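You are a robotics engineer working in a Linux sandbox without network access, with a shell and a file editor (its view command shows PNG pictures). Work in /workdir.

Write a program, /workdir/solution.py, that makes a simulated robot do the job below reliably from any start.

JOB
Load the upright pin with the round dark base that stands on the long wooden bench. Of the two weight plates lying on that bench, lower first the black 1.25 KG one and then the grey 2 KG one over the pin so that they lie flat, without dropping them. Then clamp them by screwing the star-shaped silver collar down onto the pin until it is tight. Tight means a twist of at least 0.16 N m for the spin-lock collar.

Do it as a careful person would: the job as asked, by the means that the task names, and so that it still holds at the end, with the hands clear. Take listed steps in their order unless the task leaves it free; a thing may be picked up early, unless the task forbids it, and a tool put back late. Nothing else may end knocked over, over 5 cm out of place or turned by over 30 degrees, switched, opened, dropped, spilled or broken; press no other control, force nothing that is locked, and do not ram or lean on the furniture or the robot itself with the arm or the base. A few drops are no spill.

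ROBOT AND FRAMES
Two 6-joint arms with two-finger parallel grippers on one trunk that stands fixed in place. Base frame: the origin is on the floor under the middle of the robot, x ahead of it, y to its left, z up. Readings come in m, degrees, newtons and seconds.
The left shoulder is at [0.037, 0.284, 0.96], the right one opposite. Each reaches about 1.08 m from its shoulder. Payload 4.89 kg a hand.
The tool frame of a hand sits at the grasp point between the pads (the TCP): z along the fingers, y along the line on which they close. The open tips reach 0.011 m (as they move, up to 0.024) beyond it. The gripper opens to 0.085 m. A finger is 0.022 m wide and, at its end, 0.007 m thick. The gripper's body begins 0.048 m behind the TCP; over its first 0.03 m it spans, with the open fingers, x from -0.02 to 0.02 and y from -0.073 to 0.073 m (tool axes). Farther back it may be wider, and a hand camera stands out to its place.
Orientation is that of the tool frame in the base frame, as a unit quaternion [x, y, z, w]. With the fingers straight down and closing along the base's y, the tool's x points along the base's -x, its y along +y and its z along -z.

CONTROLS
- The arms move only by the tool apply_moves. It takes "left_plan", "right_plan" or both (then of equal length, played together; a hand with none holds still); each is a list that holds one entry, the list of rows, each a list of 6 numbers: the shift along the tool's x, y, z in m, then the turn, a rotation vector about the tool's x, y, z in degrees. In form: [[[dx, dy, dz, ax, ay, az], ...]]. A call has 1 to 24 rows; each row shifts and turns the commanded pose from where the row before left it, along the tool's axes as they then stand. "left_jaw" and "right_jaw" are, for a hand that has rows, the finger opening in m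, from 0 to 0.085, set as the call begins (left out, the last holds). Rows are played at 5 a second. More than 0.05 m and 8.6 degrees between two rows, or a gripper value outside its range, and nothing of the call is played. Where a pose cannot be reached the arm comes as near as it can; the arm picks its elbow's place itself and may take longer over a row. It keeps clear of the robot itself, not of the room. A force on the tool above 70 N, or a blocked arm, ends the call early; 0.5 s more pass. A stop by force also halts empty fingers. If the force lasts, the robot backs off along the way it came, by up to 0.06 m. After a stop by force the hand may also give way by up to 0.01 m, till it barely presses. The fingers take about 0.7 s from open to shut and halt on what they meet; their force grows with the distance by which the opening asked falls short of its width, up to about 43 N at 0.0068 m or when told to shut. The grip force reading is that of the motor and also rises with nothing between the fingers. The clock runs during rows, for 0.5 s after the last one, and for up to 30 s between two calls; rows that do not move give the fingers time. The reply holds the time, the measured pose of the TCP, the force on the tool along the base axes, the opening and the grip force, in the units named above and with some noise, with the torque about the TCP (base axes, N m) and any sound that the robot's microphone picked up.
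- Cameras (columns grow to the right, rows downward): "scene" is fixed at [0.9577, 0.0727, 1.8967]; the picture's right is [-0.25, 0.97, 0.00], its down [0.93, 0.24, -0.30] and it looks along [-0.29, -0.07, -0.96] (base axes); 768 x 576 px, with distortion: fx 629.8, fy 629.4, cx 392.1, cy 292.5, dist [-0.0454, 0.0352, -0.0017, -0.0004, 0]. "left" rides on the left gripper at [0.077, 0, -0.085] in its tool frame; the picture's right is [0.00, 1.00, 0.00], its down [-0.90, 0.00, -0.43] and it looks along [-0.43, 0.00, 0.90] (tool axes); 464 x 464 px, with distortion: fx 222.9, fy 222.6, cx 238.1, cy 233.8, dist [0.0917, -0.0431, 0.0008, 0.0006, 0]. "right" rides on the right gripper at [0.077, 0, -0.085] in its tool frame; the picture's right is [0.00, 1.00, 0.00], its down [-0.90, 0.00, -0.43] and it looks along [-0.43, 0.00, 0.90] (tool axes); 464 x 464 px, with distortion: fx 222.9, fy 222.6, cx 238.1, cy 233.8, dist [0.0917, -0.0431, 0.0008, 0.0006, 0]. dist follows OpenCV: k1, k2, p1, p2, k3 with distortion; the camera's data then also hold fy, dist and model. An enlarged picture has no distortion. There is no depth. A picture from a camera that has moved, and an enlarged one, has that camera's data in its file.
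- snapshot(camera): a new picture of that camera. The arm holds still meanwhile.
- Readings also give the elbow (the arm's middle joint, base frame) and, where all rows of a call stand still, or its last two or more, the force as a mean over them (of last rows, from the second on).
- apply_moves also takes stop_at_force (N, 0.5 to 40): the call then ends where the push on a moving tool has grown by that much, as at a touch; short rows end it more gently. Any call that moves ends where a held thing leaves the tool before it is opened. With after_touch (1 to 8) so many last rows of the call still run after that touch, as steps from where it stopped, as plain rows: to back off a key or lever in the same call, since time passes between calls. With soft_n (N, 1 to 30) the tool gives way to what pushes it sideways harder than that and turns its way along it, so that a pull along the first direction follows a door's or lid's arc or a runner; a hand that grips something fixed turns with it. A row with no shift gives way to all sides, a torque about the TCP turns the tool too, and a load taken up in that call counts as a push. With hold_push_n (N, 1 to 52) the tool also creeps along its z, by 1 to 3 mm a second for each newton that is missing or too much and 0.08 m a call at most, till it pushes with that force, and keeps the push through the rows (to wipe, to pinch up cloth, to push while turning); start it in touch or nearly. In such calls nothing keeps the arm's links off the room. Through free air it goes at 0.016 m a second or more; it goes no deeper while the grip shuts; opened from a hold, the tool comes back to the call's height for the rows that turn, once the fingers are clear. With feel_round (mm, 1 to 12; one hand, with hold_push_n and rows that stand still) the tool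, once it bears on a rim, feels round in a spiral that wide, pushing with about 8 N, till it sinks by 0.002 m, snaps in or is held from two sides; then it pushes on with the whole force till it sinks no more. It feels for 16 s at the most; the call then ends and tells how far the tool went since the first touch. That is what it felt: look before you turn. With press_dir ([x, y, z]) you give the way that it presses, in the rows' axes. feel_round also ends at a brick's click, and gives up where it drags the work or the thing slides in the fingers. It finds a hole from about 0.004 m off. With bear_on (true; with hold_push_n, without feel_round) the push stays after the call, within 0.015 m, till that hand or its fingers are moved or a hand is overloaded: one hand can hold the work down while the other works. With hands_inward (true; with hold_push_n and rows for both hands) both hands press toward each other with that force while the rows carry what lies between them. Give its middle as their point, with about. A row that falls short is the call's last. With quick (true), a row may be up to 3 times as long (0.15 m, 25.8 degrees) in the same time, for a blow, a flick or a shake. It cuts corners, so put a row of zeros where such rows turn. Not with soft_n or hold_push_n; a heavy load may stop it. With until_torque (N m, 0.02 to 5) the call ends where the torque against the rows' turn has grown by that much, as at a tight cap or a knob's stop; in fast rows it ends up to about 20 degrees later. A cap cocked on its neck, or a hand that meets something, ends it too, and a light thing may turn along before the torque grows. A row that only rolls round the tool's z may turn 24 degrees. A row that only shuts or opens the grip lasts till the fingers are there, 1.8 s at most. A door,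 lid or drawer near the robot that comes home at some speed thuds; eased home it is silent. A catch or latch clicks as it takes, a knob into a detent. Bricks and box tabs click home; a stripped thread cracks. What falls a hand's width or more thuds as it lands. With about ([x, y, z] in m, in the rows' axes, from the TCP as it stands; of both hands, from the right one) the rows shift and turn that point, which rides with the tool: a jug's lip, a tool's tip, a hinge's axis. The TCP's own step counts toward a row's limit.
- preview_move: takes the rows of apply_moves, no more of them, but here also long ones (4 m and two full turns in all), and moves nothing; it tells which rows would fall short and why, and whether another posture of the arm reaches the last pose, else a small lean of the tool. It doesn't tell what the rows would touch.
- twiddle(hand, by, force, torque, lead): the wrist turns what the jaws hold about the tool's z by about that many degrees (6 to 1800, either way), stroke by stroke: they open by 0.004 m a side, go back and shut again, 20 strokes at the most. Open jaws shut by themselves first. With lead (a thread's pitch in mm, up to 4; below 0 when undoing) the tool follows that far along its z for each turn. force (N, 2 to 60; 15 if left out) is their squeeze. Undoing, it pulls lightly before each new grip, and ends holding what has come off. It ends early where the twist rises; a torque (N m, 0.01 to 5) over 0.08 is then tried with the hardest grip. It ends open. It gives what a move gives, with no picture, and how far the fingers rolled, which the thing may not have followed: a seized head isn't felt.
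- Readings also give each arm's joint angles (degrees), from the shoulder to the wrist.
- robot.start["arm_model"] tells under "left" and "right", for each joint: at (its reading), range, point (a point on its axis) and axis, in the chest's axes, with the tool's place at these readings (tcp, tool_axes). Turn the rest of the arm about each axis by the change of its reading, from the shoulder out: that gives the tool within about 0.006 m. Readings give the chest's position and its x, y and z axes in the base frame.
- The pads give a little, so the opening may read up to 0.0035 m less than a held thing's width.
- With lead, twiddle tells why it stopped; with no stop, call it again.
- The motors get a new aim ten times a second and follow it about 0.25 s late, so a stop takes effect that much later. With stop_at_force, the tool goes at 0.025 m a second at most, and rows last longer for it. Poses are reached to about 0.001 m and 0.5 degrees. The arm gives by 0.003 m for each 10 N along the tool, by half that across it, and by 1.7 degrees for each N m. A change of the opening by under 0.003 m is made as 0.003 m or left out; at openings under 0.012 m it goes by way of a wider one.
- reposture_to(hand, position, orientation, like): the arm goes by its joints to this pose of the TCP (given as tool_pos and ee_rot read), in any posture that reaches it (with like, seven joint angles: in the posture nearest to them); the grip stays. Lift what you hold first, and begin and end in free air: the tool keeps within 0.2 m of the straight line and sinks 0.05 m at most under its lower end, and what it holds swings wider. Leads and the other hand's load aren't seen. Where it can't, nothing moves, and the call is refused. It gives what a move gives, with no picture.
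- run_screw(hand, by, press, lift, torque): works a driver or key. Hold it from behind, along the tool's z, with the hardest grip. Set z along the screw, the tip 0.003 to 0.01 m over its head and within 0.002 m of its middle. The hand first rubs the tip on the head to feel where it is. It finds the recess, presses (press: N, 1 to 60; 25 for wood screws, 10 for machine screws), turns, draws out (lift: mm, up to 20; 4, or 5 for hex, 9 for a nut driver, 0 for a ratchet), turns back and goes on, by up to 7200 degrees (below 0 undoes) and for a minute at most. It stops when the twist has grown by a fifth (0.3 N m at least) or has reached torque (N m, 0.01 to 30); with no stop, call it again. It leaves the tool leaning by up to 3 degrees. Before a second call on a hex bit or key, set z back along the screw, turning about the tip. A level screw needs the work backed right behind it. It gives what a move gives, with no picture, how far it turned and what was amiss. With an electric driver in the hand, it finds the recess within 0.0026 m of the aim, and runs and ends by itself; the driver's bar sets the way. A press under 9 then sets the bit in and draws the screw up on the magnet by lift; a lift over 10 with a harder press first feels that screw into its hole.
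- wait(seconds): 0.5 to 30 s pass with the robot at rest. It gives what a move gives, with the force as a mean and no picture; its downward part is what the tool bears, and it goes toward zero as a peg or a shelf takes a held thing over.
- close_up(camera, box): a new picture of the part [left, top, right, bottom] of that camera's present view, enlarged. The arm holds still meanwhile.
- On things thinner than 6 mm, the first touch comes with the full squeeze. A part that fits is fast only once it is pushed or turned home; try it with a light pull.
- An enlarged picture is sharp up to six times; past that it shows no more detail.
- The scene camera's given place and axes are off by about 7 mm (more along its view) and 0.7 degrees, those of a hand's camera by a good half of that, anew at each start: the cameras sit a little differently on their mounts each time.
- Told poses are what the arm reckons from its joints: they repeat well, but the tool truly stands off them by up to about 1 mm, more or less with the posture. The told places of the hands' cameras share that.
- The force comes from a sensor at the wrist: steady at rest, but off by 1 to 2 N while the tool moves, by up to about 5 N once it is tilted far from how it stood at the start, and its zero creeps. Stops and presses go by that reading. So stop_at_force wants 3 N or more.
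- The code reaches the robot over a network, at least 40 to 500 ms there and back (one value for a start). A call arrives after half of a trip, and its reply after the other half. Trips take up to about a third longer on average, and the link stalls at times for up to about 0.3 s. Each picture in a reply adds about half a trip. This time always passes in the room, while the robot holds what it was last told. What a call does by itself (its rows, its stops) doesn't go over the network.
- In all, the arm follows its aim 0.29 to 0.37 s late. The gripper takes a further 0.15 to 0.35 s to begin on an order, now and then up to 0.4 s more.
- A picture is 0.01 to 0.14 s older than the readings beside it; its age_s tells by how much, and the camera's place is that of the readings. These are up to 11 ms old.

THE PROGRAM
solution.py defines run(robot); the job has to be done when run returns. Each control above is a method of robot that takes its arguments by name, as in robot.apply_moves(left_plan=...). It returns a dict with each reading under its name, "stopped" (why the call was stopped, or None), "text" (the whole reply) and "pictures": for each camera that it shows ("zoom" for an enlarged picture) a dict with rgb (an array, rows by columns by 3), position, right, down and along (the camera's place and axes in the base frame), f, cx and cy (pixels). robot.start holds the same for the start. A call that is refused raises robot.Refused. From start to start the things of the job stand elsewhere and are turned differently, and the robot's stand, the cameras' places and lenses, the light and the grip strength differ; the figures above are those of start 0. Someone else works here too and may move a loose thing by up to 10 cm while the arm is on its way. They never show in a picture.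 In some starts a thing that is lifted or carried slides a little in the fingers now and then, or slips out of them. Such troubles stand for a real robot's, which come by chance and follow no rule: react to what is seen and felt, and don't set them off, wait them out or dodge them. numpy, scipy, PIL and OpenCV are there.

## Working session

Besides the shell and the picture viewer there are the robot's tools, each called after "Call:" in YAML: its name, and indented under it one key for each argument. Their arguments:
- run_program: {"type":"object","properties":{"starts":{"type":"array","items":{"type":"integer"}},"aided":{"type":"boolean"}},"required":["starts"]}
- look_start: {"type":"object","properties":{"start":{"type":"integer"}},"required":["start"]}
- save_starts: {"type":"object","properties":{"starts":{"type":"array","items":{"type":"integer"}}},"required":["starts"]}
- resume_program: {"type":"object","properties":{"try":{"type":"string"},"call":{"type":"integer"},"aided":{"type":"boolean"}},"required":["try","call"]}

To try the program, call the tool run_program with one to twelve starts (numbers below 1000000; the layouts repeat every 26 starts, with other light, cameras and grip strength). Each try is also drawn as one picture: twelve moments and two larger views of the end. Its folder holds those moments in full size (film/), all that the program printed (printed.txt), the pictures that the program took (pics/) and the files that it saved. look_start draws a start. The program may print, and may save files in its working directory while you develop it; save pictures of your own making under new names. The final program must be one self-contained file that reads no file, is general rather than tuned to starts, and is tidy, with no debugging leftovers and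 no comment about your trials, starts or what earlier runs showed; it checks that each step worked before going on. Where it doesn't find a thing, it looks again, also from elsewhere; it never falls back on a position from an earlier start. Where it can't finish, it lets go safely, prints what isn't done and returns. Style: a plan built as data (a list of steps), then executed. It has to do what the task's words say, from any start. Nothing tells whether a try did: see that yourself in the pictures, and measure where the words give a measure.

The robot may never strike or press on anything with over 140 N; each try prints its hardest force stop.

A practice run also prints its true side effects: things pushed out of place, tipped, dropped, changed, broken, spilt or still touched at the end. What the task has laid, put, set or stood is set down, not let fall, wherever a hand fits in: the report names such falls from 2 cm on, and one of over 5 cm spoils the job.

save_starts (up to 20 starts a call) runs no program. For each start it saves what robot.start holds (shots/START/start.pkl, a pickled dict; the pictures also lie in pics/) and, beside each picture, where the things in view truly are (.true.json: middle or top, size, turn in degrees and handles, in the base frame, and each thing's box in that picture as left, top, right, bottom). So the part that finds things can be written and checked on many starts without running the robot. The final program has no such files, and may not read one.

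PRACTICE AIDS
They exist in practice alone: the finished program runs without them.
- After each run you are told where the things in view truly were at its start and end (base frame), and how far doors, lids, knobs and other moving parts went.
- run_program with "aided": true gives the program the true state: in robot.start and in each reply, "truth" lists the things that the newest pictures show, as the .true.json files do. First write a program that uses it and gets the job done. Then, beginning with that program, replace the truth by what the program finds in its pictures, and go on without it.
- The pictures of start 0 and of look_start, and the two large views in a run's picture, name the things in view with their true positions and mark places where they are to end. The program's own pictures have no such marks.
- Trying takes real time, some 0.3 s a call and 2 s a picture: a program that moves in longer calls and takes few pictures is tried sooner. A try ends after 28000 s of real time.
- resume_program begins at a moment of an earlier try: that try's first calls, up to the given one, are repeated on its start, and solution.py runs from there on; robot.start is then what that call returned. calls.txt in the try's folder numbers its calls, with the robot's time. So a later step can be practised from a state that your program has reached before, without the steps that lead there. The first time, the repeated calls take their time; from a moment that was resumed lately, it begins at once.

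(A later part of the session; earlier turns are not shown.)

View /workdir/v/m0.png

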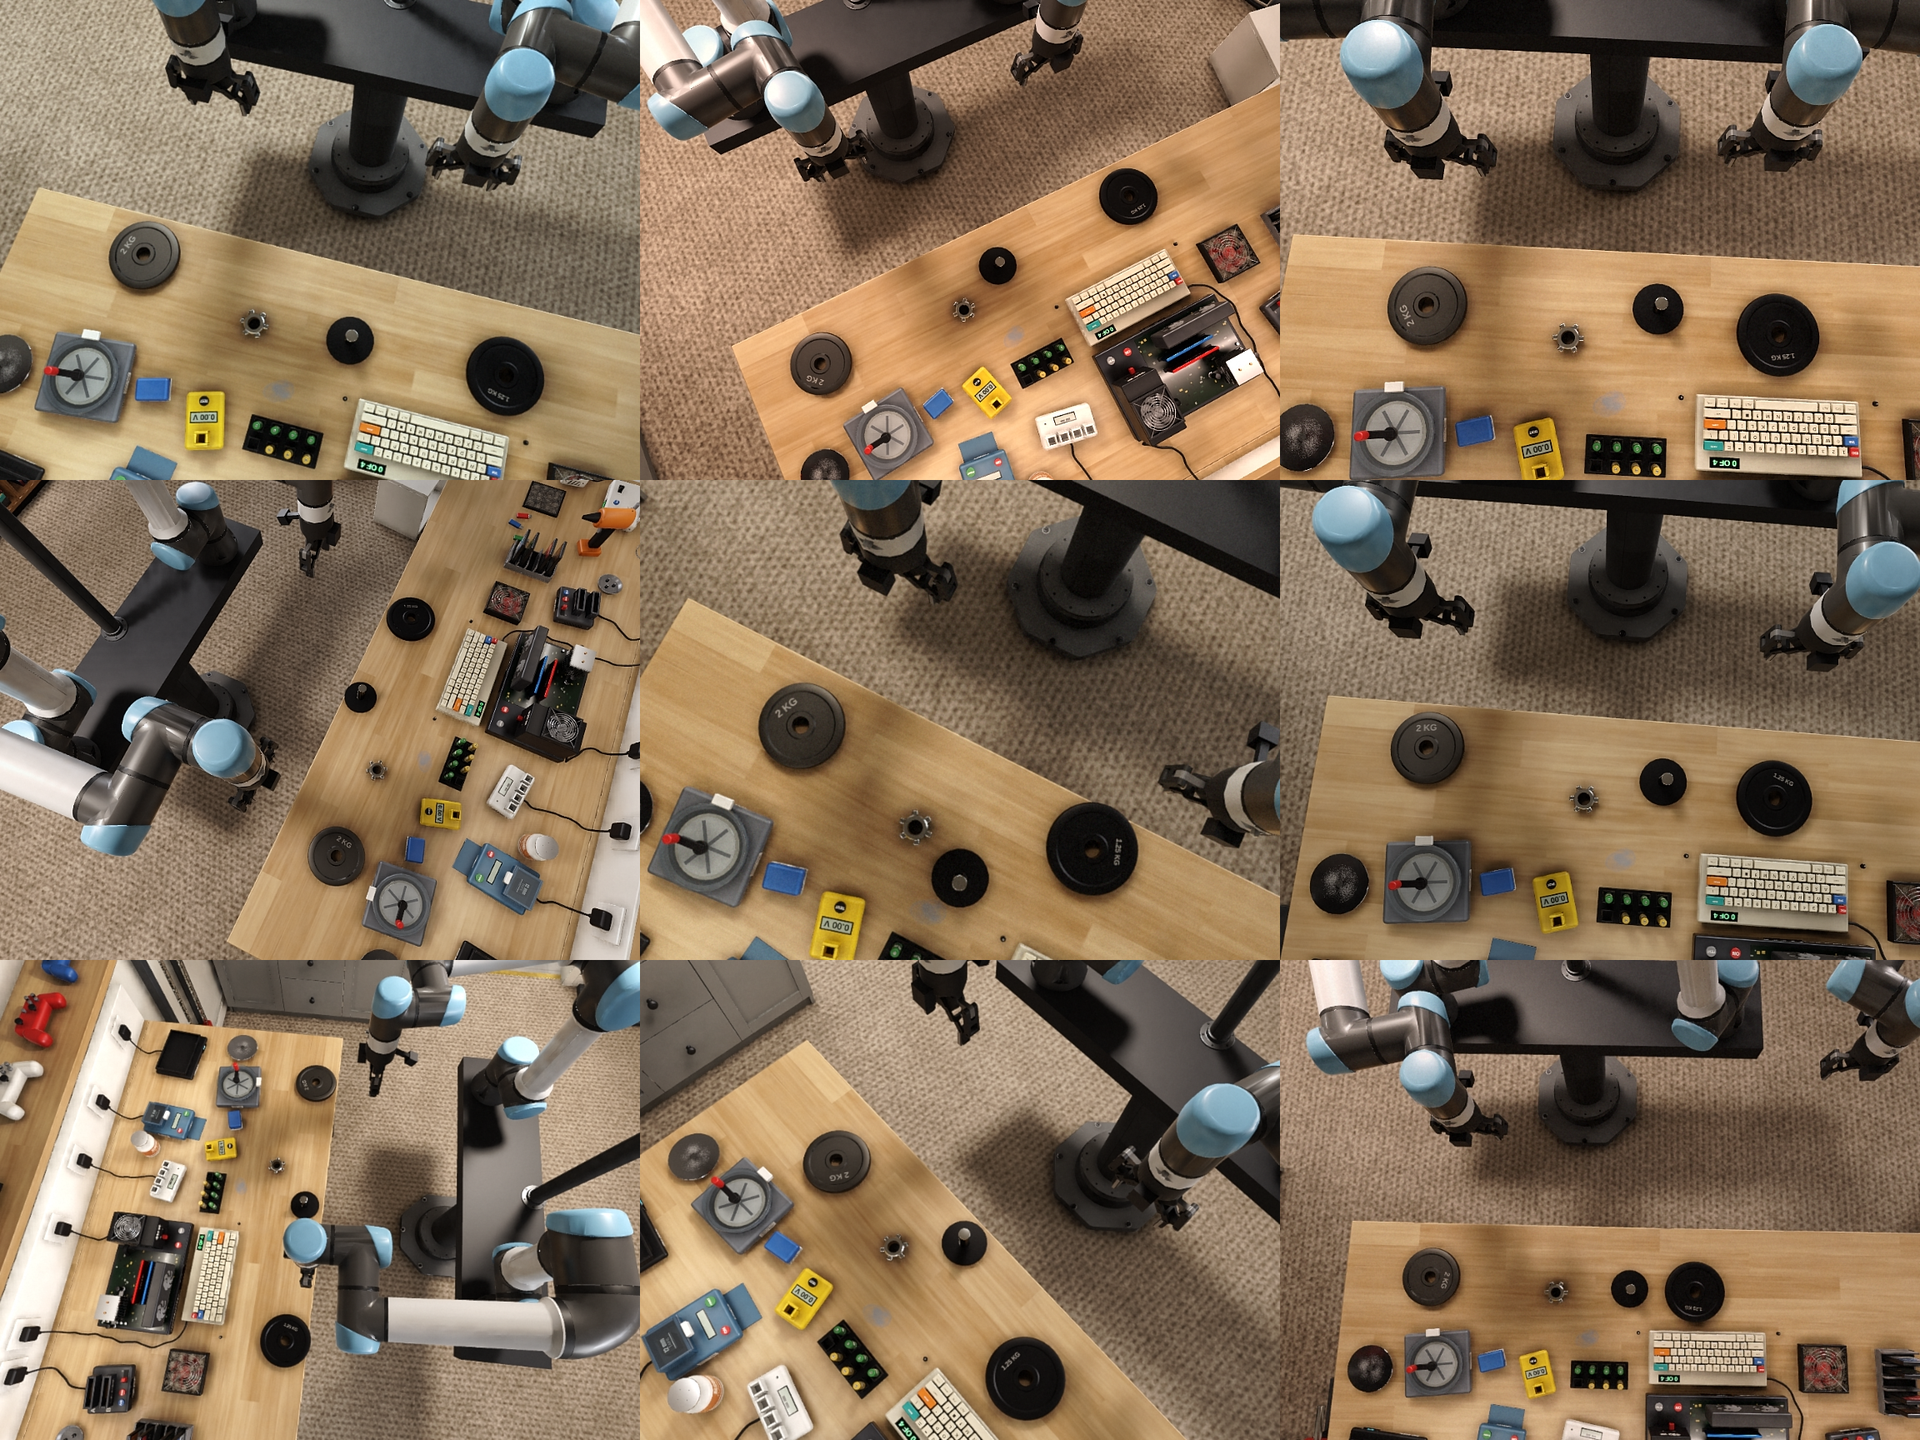

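View /workdir/v/m9.png

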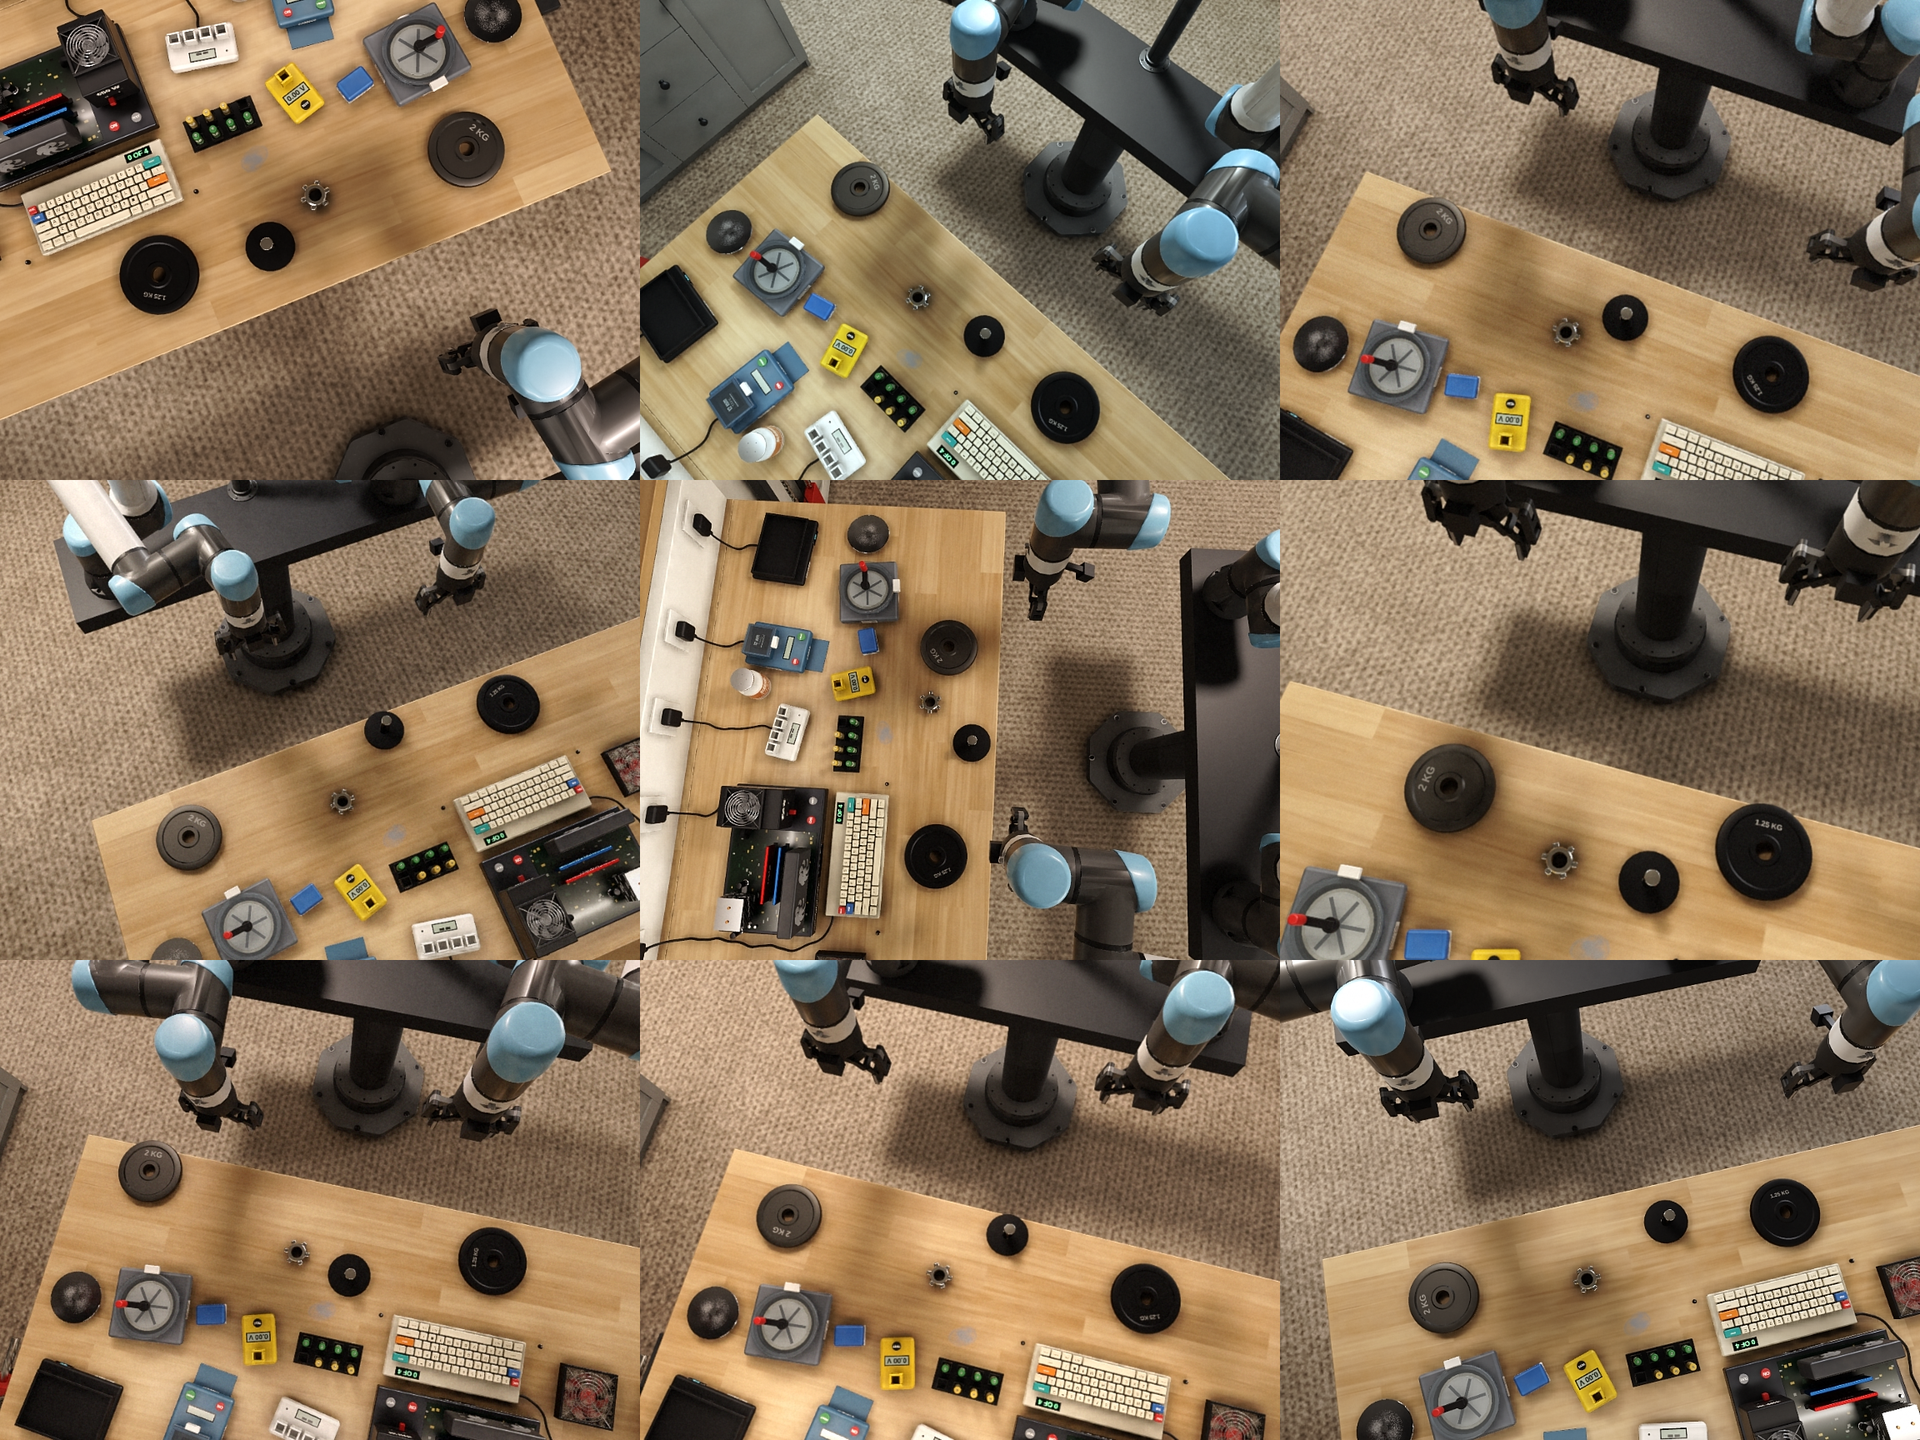

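View /workdir/v/m18.png

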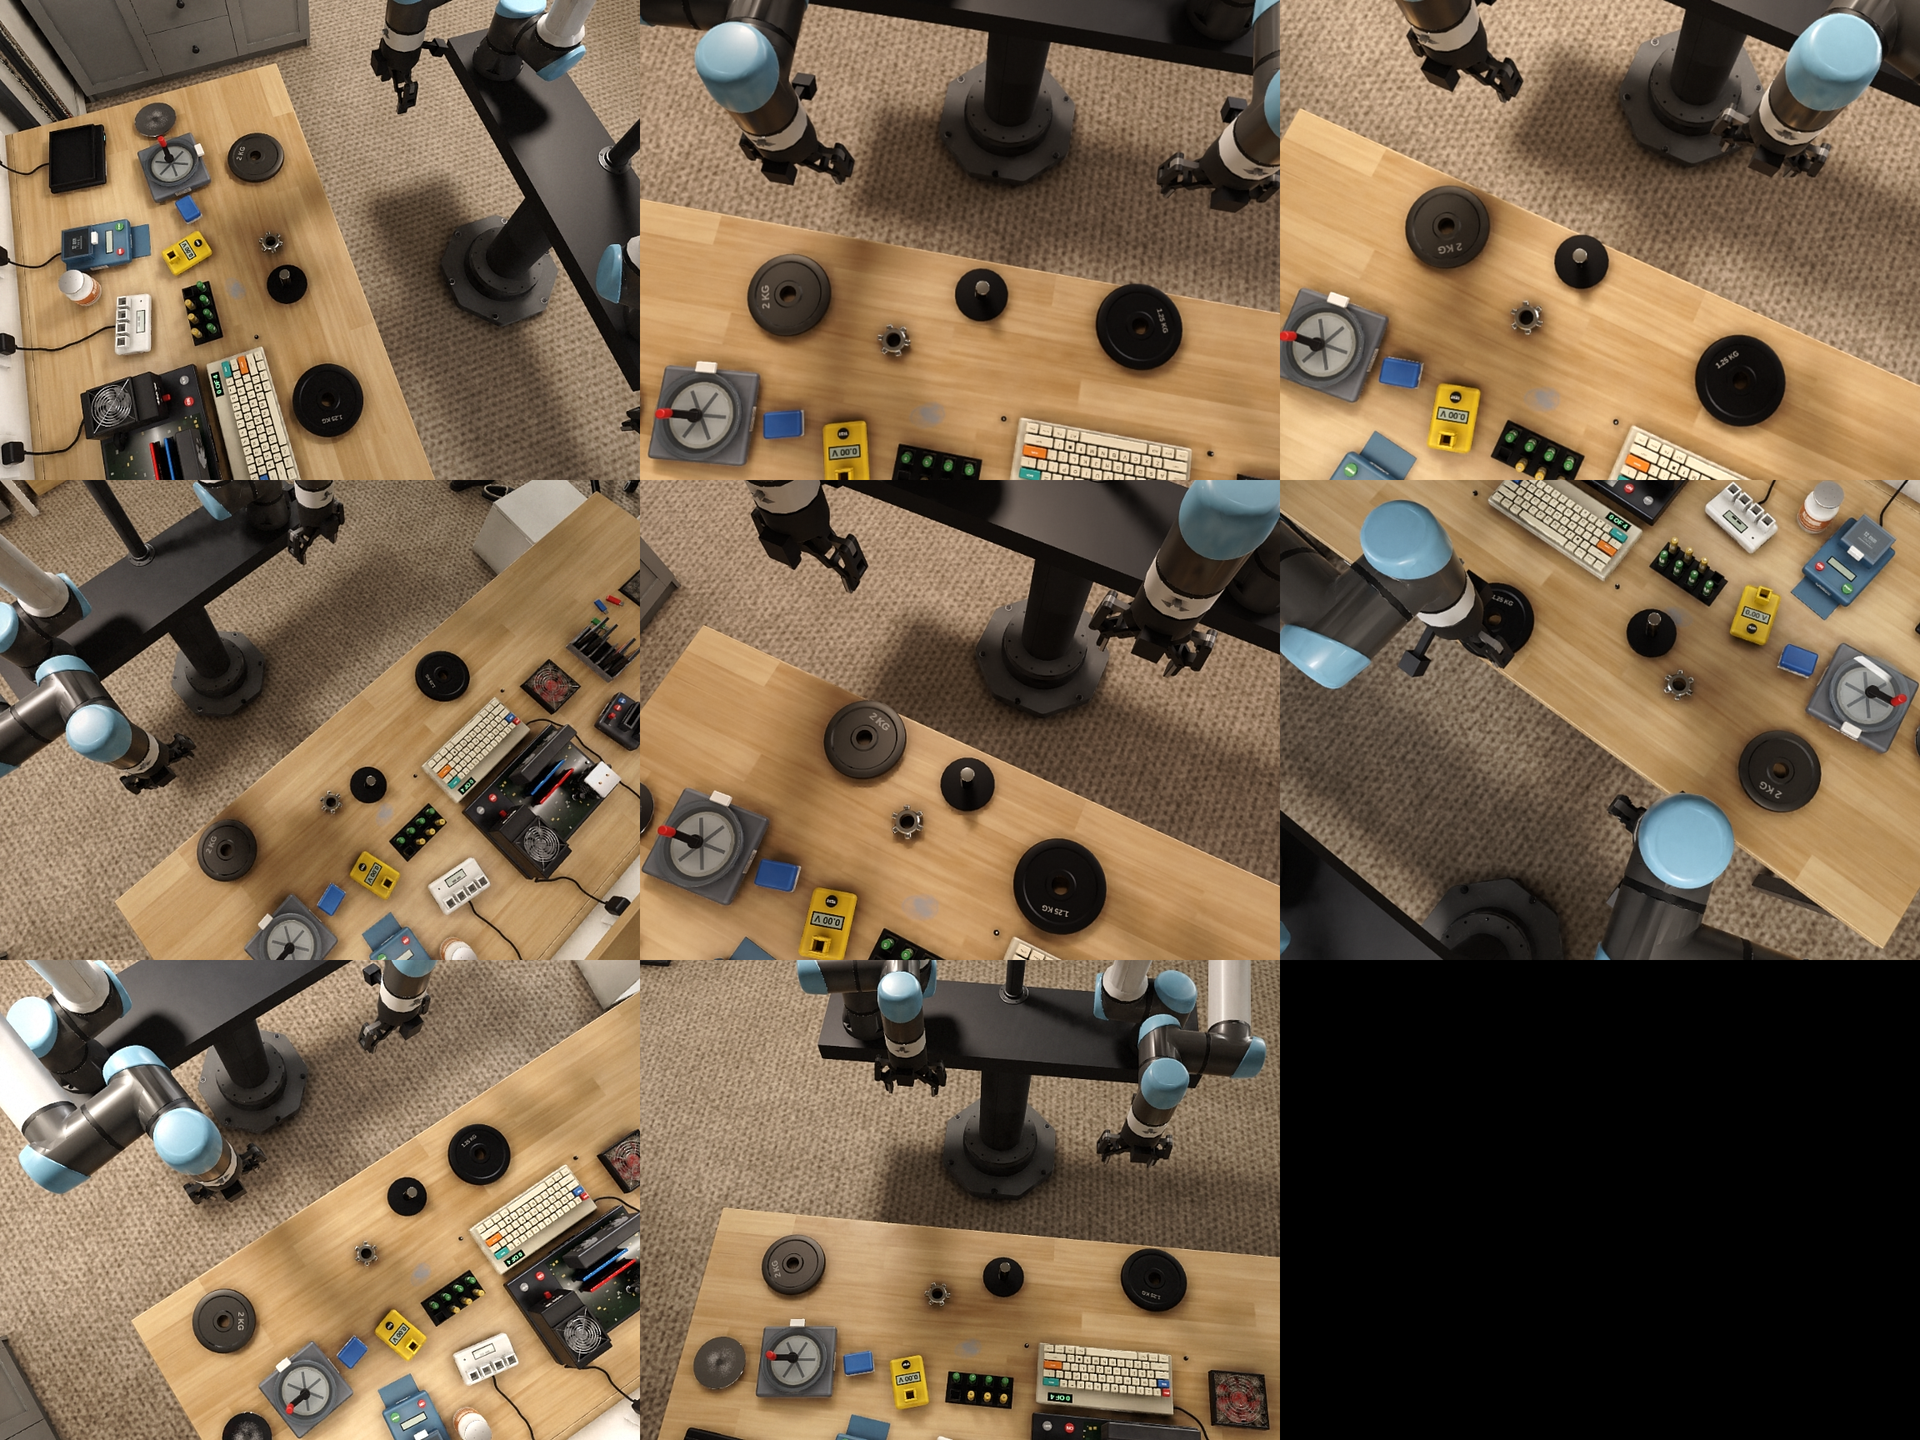

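```bash
mkdir -p /workdir/dev; cd /workdir; cat > dev/lib.py <<'EOF'
import numpy as np, cv2, pickle
from scipy.spatial.transform import Rotation as Rot
from PIL import Image
np.set_printoptions(precision=4, suppress=True, linewidth=200)
def unit(v):
    v=np.asarray(v,float); return v/np.linalg.norm(v)
def frame(z,xh):
    z=unit(z); x=unit(np.asarray(xh,float)-z*np.dot(xh,z)); return np.column_stack([x,np.cross(z,x),z])
DOWN=frame([0,0,-1],[-1,0,0])
def rz(d): return Rot.from_euler('z',d,degrees=True).as_matrix()
def proj(c,P):
    P=np.asarray(P,float)-np.asarray(c['position'])
    x=P@np.asarray(c['right']);y=P@np.asarray(c['down']);z=P@np.asarray(c['along'])
    x=x/z;y=y/z
    if c.get('dist') is not None:
        k1,k2,p1,p2,k3=c['dist'];r=x*x+y*y;g=1+k1*r+k2*r*r+k3*r**3
        x,y=x*g+2*p1*x*y+p2*(r+2*x*x),y*g+p1*(r+2*y*y)+2*p2*x*y
    return np.stack([c['f']*x+c['cx'],c.get('fy',c['f'])*y+c['cy']],-1)
class Bot:
    def __init__(s,robot):
        s.r=robot; s.last=robot.start; s.cmd={}; s.sync(); s.n=0
    def pose(s,h):
        return np.array(s.last[h+'_tool_pos']),Rot.from_quat(s.last[h+'_ee_rot']).as_matrix()
    def sync(s,hs=('left','right')):
        for h in hs: s.cmd[h]=s.pose(h)
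    def show(s,tag=''):
        l=s.last
        print(tag,'t',l['time'],'stop',l['stopped'])
        for h in('left','right'):
            p,R=s.pose(h)
            print('   ',h,p,'err',(p-s.cmd[h][0])*1000,'rot',np.round(Rot.from_matrix(R@s.cmd[h][1].T).as_rotvec(degrees=True),2),'F',l[h+'_force'],'M',l[h+'_moment'],'w',l[h+'_width'],l[h+'_gripper_force'])
    def move(s,left=None,right=None,step=0.04,ang=7,n=None,hold=0,jaw={},**kw):
        tg={h:t for h,t in(('left',left),('right',right)) if t is not None}
        tg={h:(np.asarray(t[0],float),t[1] if t[1] is not None else s.cmd[h][1]) for h,t in tg.items()}
        if n is None:
            n=1
            for h,(p,R) in tg.items():
                p0,R0=s.cmd[h]
                n=max(n,int(np.ceil(np.linalg.norm(p-p0)/step)),int(np.ceil(np.degrees(Rot.from_matrix(R0.T@R).magnitude())/ang)))
        rows={}
        for h,(p,R) in tg.items():
            p0,R0=s.cmd[h]; rv=Rot.from_matrix(R0.T@R).as_rotvec()/n; d=(p-p0)/n
            rr=[];Rc=R0
            for i in range(n):
                rr.append([float(v) for v in list(Rc.T@d)+list(np.degrees(rv))]); Rc=Rc@Rot.from_rotvec(rv).as_matrix()
            rows[h]=rr+[[0.0]*6]*hold
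        N=n+hold
        for i in range(0,N,24):
            a={h+'_plan':[rows[h][i:i+24]] for h in rows}
            for h in jaw: a[h+'_jaw']=jaw[h]
            s.last=s.r.apply_moves(**a,**kw)
            if s.last['stopped']: break
        if s.last['stopped']: s.sync(list(tg))
        else:
            for h in tg: s.cmd[h]=tg[h]
        return s.last
    def snap(s,cam,name=None):
        r=s.r.snapshot(camera=cam); c=r['pictures'][cam]
        if name: pickle.dump((c,{k:v for k,v in r.items() if k!='pictures'}),open(name+'.pkl','wb'))
        return c
    def zoom(s,cam,c,P,half,name=None):
        u=proj(c,P); d=np.linalg.norm(np.asarray(P)-c['position']); h=half/d*c['f']
        r=s.r.close_up(camera=cam,box=[float(u[0]-h),float(u[1]-h),float(u[0]+h),float(u[1]+h)])
        z=r['pictures']['zoom']
        if name: pickle.dump((z,{k:v for k,v in r.items() if k!='pictures'}),open(name+'.pkl','wb'))
        return z
EOF
cat > dev/mk.sh <<'EOF'
#!/bin/bash
cat /workdir/dev/lib.py "$1" > /workdir/solution.py
EOF
chmod +x dev/mk.sh
cat > dev/e1.py <<'EOF'
def run(robot):
    b=Bot(robot)
    print(robot.start.get('truth'))
    sc=robot.start['pictures']['scene']
    pin=np.array([0.803,0.082,0.82]);bl=np.array([0.796,0.407,0.79]);gr=np.array([0.735,-0.397,0.79]);co=np.array([0.82,-0.12,0.79])
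    for P,h in((pin,.1),(bl,.1),(gr,.1),(co,.1)):
        z=b.zoom('scene',sc,P,h); print(z['rgb'].shape,{k:v for k,v in z.items() if k!='rgb'})
    # side views
    R=frame([1,0,-0.15],[0,0,1])
    b.move(left=([0.60,0.15,0.95],DOWN),right=([0.55,-0.3,0.95],DOWN)); b.show('a'); print(b.last['text']); print(b.last.keys(), b.last['pictures'].keys())
    Rs=frame([1,0,-0.2],[0,0,-1])
    R=frame([1,0,-0.6],[0,0,1])
    b.move(left=([0.70,0.082,0.86],frame([1,0,-0.3],[0,0,1]))); b.show('b')
    c=b.snap('left','side_pin'); b.zoom('left',c,pin,0.06,'side_pin_z')
    b.move(left=([0.66,0.407,0.83],frame([1,0,-0.3],[0,0,1]))); b.show('b')
    c=b.snap('left','side_bl'); b.zoom('left',c,bl,0.09,'side_bl_z')
    b.move(left=([0.6,0.407,0.95],DOWN),right=([0.6,-0.397,0.83],frame([1,0,-0.3],[0,0,1]))); b.show('b')
    c=b.snap('right','side_gr'); b.zoom('right',c,gr,0.09,'side_gr_z')
    b.move(right=([0.73,-0.12,0.84],frame([1,0,-0.3],[0,0,1]))); b.show('b')
    c=b.snap('right','side_co'); b.zoom('right',c,co,0.05,'side_co_z')
    b.move(right=([0.82,-0.12,0.86],DOWN)); b.show('b')
    c=b.snap('right','top_co'); b.zoom('right',c,co,0.05,'top_co_z')
    print(b.last.get('truth'))
EOF
dev/mk.sh dev/e1.py
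```

```text
(no output)
```

Call:
run_program:
  starts: [0]
  aided: true

```text
start 0: the program crashed; ended at 24 s after 23 calls; force stops 0; side effects: none; picture: runs/003_start0/film.png
truly, at the start (base frame, m): weight plate middle [0.796, 0.407, 0.79], turned -103.0 degrees; loading pin middle [0.803, 0.082, 0.819], turned -83.0 degrees; weight plate middle [0.735, -0.397, 0.79], turned 164.0 degrees
truly, at the end (base frame, m): weight plate middle [0.796, 0.407, 0.79], turned -103.0 degrees; loading pin middle [0.803, 0.082, 0.819], turned -83.0 degrees; weight plate middle [0.735, -0.397, 0.79], turned 164.0 degrees; cream keyboard control key middle [0.926, 0.41, 0.806], slid to -0.0 (shut 0.0, open 0.004); cream keyboard sys key middle [0.926, 0.387, 0.806], slid to -0.0 (shut 0.0, open 0.004); thumb screw middle [0.915, 0.47, 0.786], turned 70.0 degrees; cream keyboard alt key middle [0.926, 0.363, 0.806], slid to -0.0 (shut 0.0, open 0.004); cream keyboard shift key middle [0.945, 0.401, 0.806], slid to -0.0 (shut 0.0, open 0.004); cream keyboard z key middle [0.945, 0.37, 0.806], slid to -0.0 (shut 0.0, open 0.004); cream keyboard x key middle [0.945, 0.351, 0.806], slid to -0.0 (shut 0.0, open 0.004); cream keyboard space key middle [0.926, 0.292, 0.806], slid to -0.0 (shut 0.0, open 0.004); cream keyboard c key middle [0.945, 0.332, 0.806], slid to -0.0 (shut 0.0, open 0.004); cream keyboard caps key middle [0.964, 0.406, 0.806], slid to -0.0 (shut 0.0, open 0.004); cream keyboard v key middle [0.945, 0.313, 0.806], slid to -0.0 (shut 0.0, open 0.004); cream keyboard a key middle [0.964, 0.38, 0.806], slid to -0.0 (shut 0.0, open 0.004); cream keyboard s key middle [0.964, 0.361, 0.806], slid to -0.0 (shut 0.0, open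 0.004)
truly, parts that move: cream keyboard second control key slides from 0 (shut) to 4 (open) mm: -0 at the start, -0 to -0 on the way, -0 at the end; cream keyboard menu key slides from 0 (shut) to 4 (open) mm: -0 at the start, -0 to -0 on the way, -0 at the end; cream keyboard fn key slides from 0 (shut) to 4 (open) mm: -0 at the start, -0 to -0 on the way, -0 at the end; cream keyboard second alt key slides from 0 (shut) to 4 (open) mm: -0 at the start, -0 to -0 on the way, -0 at the end; cream keyboard second shift key slides from 0 (shut) to 4 (open) mm: -0 at the start, -0 to -0 on the way, -0 at the end; cream keyboard query key slides from 0 (shut) to 4 (open) mm: -0 at the start, -0 to -0 on the way, -0 at the end; cream keyboard dot key slides from 0 (shut) to 4 (open) mm: -0 at the start, -0 to -0 on the way, -0 at the end; cream keyboard space key slides from 0 (shut) to 4 (open) mm: -0 at the start, -0 to -0 on the way, -0 at the end
er_force', 'right_joint angles', 'right_elbow', "left joints allow a turn about the tool's z of", "right joints allow a turn about the tool's z of", 'chest position', 'chest axes', 'truth', 'pictures']) dict_keys([])
b t 9.2 stop None
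    left [0.6946 0.0877 0.8651] err [-5.4  5.7  5.1] rot [ 8.64 -0.67 -9.31] F [0.6, 0.7, -0.2] M [0.04, -0.1, -0.09] w 0.0851 0.1
    right [ 0.5496 -0.2996  0.9501] err [-0.4  0.4  0.1] rot [0. 0. 0.] F [-1.1, 0.1, 0.1] M [-0.03, -0.16, 0.0] w 0.0851 0.0
b t 12.1 stop None
    left [0.7086 0.4164 0.8832] err [48.6  9.4 53.2] rot [ 8.53 -0.67 -9.54] F [1.0, 0.4, -0.2] M [0.08, -0.07, -0.04] w 0.0851 0.1
    right [ 0.5496 -0.2995  0.9502] err [-0.4  0.5  0.2] rot [0.11 0.   0.  ] F [-0.7, 0.4, 0.3] M [-0.08, -0.11, 0.0] w 0.0851 0.0
b t 15.0 stop None
    left [0.7038 0.4166 0.893 ] err [103.8   9.6 -57. ] rot [ 107.57    2.15 -143.01] F [1.0, 0.5, 0.0] M [0.07, -0.04, -0.03] w 0.0851 0.1
    right [ 0.5578 -0.3071  0.9318] err [-42.2  89.9 101.8] rot [  90.91   -0.02 -122.19] F [-1.1, 0.0, -0.5] M [-0.02, -0.16, 0.03] w 0.0851 0.1
b t 17.7 stop None
    left [0.7039 0.4163 0.893 ] err [103.9   9.3 -57. ] rot [ 107.57    2.15 -143.01] F [1.0, 0.1, 0.0] M [0.07, -0.03, 0.02] w 0.0851 0.0
    right [ 0.6232 -0.604   0.8938] err [-106.8 -484.    53.8] rot [  91.12    0.23 -122.2 ] F [-0.9, 0.2, -0.8] M [-0.07, -0.14, 0.02] w 0.0851 0.0
b t 23.6 stop None
    left [0.7039 0.4164 0.893 ] err [103.9   9.4 -57. ] rot [ 107.57    2.15 -143.01] F [0.6, 0.1, 0.5] M [0.08, 0.01, 0.02] w 0.0851 0.1
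    right [ 0.5985 -0.6296  0.8405] err [-221.5 -509.6  -19.5] rot [-93.69  -0.79 123.71] F [-0.1, -1.6, 1.6] M [0.11, 0.23, 0.09] w 0.0851 0.1
Traceback (most recent call last):
  File "solution.py", line 88, in run
    c=b.snap('right','top_co'); b.zoom('right',c,co,0.05,'top_co_z')
                                ~~~~~~^^^^^^^^^^^^^^^^^^^^^^^^^^^^^^
  File "solution.py", line 63, in zoom
    r=s.r.close_up(camera=cam,box=[float(u[0]-h),float(u[1]-h),float(u[0]+h),float(u[1]+h)])
Refused: -63.263179405061095 is not a number from 0 to 464
```

```bash
cd /workdir; ls runs/ runs/003_start0 runs/003_start0/pics; head -c 5000 runs/003_start0/printed.txt; cat runs/003_start0/calls.txt | cut -c1-200
```

```text
runs/:
003_start0

runs/003_start0:
calls.txt
film
film.png
pics
printed.txt
side_bl.pkl
side_bl_z.pkl
side_co.pkl
side_co_z.pkl
side_gr.pkl
side_gr_z.pkl
side_pin.pkl
side_pin_z.pkl
solution.py
top_co.pkl

runs/003_start0/pics:
000_left.json
000_left.png
000_right.json
000_right.png
000_scene.json
000_scene.png
001_zoom.json
001_zoom.png
002_zoom.json
002_zoom.png
003_zoom.json
003_zoom.png
004_zoom.json
004_zoom.png
009_left.json
009_left.png
010_zoom.json
010_zoom.png
012_left.json
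012_left.png
013_zoom.json
013_zoom.png
017_right.json
017_right.png
018_zoom.json
018_zoom.png
020_right.json
020_right.png
021_zoom.json
021_zoom.png
025_right.json
025_right.png
[{'name': 'weight plate', 'centre': [0.796, 0.407, 0.79], 'size': [0.16, 0.16, 0.02], 'yaw': -103.0, 'tilt': 0, 'foot_top_z': [0.78, 0.8]}, {'name': 'loading pin', 'centre': [0.803, 0.082, 0.819], 'size': [0.1, 0.1, 0.078], 'yaw': -83.0, 'tilt': 0, 'foot_top_z': [0.78, 0.858]}, {'name': 'weight plate', 'centre': [0.735, -0.397, 0.79], 'size': [0.156, 0.156, 0.02], 'yaw': 164.0, 'tilt': 0, 'foot_top_z': [0.78, 0.8]}]
(576, 768, 3) {'position': array([0.9577, 0.0727, 1.8967]), 'right': array([-0.2501,  0.9682,  0.    ]), 'down': array([ 0.925 ,  0.239 , -0.2955]), 'along': array([-0.2861, -0.0739, -0.9553]), 'f': 3110.0, 'cx': 244.9, 'cy': -227.4, 'age_s': 0.125}
(576, 768, 3) {'position': array([0.9577, 0.0727, 1.8967]), 'right': array([-0.2501,  0.9682,  0.    ]), 'down': array([ 0.925 ,  0.239 , -0.2955]), 'along': array([-0.2861, -0.0739, -0.9553]), 'f': 3293.6, 'cx': -728.8, 'cy': -498.9, 'age_s': 0.134}
(576, 768, 3) {'position': array([0.9577, 0.0727, 1.8967]), 'right': array([-0.2501,  0.9682,  0.    ]), 'down': array([ 0.925 ,  0.239 , -0.2955]), 'along': array([-0.2861, -0.0739, -0.9553]), 'f': 3494.7, 'cx': 1591.9, 'cy': 260.9, 'age_s': 0.123}
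(576, 768, 3) {'position': array([0.9577, 0.0727, 1.8967]), 'right': array([-0.2501,  0.9682,  0.    ]), 'down': array([ 0.925 ,  0.239 , -0.2955]), 'along': array([-0.2861, -0.0739, -0.9553]), 'f': 3234.9, 'cx': 827.8, 'cy': -160.7, 'age_s': 0.142}
a t 2.6 stop None
    left [0.5999 0.1498 0.95  ] err [-0.1 -0.2  0. ] rot [0.11 0.11 0.  ] F [0.4, 0.2, 0.3] M [-0.02, 0.04, -0.01] w 0.0851 0.0
    right [ 0.5498 -0.3002  0.9502] err [-0.2 -0.2  0.2] rot [0.11 0.   0.  ] F [-0.6, 0.3, 0.2] M [-0.06, -0.09, 0.0] w 0.0851 0.0
time: 2.6
left_tool_pos: [0.5999, 0.1498, 0.95]
left_ee_rot: [0.0, 1.0, 0.001, -0.001]
left_force: [0.4, 0.2, 0.3]
left_moment: [-0.02, 0.04, -0.01]
left_width: 0.0851
left_gripper_force: 0.0
left_joint angles: [13.8, 18.7, 0.0, 97.1, 115.7, 90.0, 13.7]
left_elbow: [0.1899, 0.3811, 1.3629]
right_tool_pos: [0.5498, -0.3002, 0.9502]
right_ee_rot: [0.0, 1.0, 0.001, 0.0]
right_force: [-0.6, 0.3, 0.2]
right_moment: [-0.06, -0.09, 0.0]
right_width: 0.0851
right_gripper_force: 0.0
right_joint angles: [-1.7, 5.9, 0.0, 113.2, 119.0, 89.9, -1.7]
right_elbow: [0.104, -0.4142, 1.383]
left joints allow a turn about the tool's z of: [180.0, -160.0]
right joints allow a turn about the tool's z of: [170.0, -170.0]
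chest position: [0.0, 0.0001, 0.9601]
chest axes: [[1.0, -0.0001, 0.0001], [0.0001, 1.0, 0.0], [-0.0001, 0.0, 1.0]]
dict_keys(['stopped', 'text', 'time', 'left_tool_pos', 'left_ee_rot', 'left_force', 'left_moment', 'left_width', 'left_gripper_force', 'left_joint angles', 'left_elbow', 'right_tool_pos', 'right_ee_rot', 'right_force', 'right_moment', 'right_width', 'right_gripper_force', 'right_joint angles', 'right_elbow', "left joints allow a turn about the tool's z of", "right joints allow a turn about the tool's z of", 'chest position', 'chest axes', 'truth', 'pictures']) dict_keys([])
b t 9.2 stop None
    left [0.6946 0.0877 0.8651] err [-5.4  5.7  5.1] rot [ 8.64 -0.67 -9.31] F [0.6, 0.7, -0.2] M [0.04, -0.1, -0.09] w 0.0851 0.1
    right [ 0.5496 -0.2996  0.9501] err [-0.4  0.4  0.1] rot [0. 0. 0.] F [-1.1, 0.1, 0.1] M [-0.03, -0.16, 0.0] w 0.0851 0.0
b t 12.1 stop None
    left [0.7086 0.4164 0.8832] err [48.6  9.4 53.2] rot [ 8.53 -0.67 -9.54] F [1.0, 0.4, -0.2] M [0.08, -0.07, -0.04] w 0.0851 0.1
    right [ 0.5496 -0.2995  0.9502] err [-0.4  0.5  0.2] rot [0.11 0.   0.  ] F [-0.7, 0.4, 0.3] M [-0.08, -0.11, 0.0] w 0.0851 0.0
b t 15.0 stop None
    left [0.7038 0.4166 0.893 ] err [103.8   9.6 -57. ] rot [ 107.57    2.15 -143.01] F [1.0, 0.5, 0.0] M [0.07, -0.04, -0.03] w 0.0851 0.1
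    right [ 0.5578 -0.3071  0.9318] err [-42.2  89.9 101.8] rot [  90.91   -0.02 -122.19] F [-1.1, 0.0, -0.5] M [-0.02, -0.16, 0.03] w 0.0851 0.1
b t 17.7 stop None
    left [0.7039 0.4163 0.893 ] err [103.9   9.3 -57. ] rot [ 107.57    2.15 -143.01] F [1.0, 0.1, 0.0] M [0.07, -0.03, 0.02] w 0.0851 0.0
    right [ 0.6232 -0.604   0.8938] err [-106.8 -484.    53.8] rot [  91.12    0.23 -122.2 ] F [-0.9, 0.2, -0.8] M [-0.07, -0.14, 0.02] w 0.0851 0.0
b t 23.6 stop None
    left [0.7039 0.4164 0.893 ] err [103.9   9.4 -57. ] rot [ 107.57    2.15 -143.01] F [0.6, 0.1, 0.5] M [0.08, 0.01, 0.02] w 0.0851 0.1
    right [ 0.5985 -0.6296  0.8405] err [-221.5 -509.6  -19.5] rot [-93.69  -0.79 123.71] F [-0.1, -1.6, 1.6] M [0.11, 0.23, 0.09] w 0.0851 0.1
Traceback (most recent call last):
  File "solution.py", line 88, in run
    c=b.snap('right','top_co'); b.zoom('right',c,co,0.05,'top_co_z')
                                ~~~~~~^^^^^^^^^^^^^^^^^^^^^^^^^^^^^^
  File "solution.py", line 63, in zoom
    r=s.r.close_up(camera=cam,box=[float(u[0]-h),float(u[1]-1 0.1 s close_up
2 0.3 s close_up
3 0.5 s close_up
4 0.7 s close_up
5 2.6 s apply_moves
6 8.2 s apply_moves
7 9.2 s apply_moves
8 9.3 s snapshot
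9 9.5 s close_up
10 12.1 s apply_moves
11 12.3 s snapshot
12 12.4 s close_up
13 13.9 s apply_moves
14 15.0 s apply_moves
15 15.1 s snapshot
16 15.3 s close_up
17 17.7 s apply_moves
18 17.8 s snapshot
19 18.0 s close_up
20 22.6 s apply_moves
21 23.6 s apply_moves
22 23.8 s snapshot
```

```bash
cd /workdir; cat > dev/mont.py <<'EOF'
import sys
from PIL import Image, ImageDraw
out=sys.argv[1]; cols=int(sys.argv[2]); w=int(sys.argv[3]); fs=sys.argv[4:]
ims=[Image.open(f).convert('RGB') for f in fs]
ims=[i.resize((w,int(i.height*w/i.width)),Image.LANCZOS) for i in ims]
h=max(i.height for i in ims); rows=(len(ims)+cols-1)//cols
M=Image.new('RGB',(cols*w,rows*h))
for k,i in enumerate(ims):
    ImageDraw.Draw(i).text((4,4),fs[k].split('/')[-1],fill=(0,255,0))
    M.paste(i,((k%cols)*w,(k//cols)*h))
M.save(out)
EOF
P=runs/003_start0/pics; python3 dev/mont.py v/a.png 3 600 $P/00[1-4]_zoom.png $P/010_zoom.png $P/013_zoom.png
```

```text
(no output)
```

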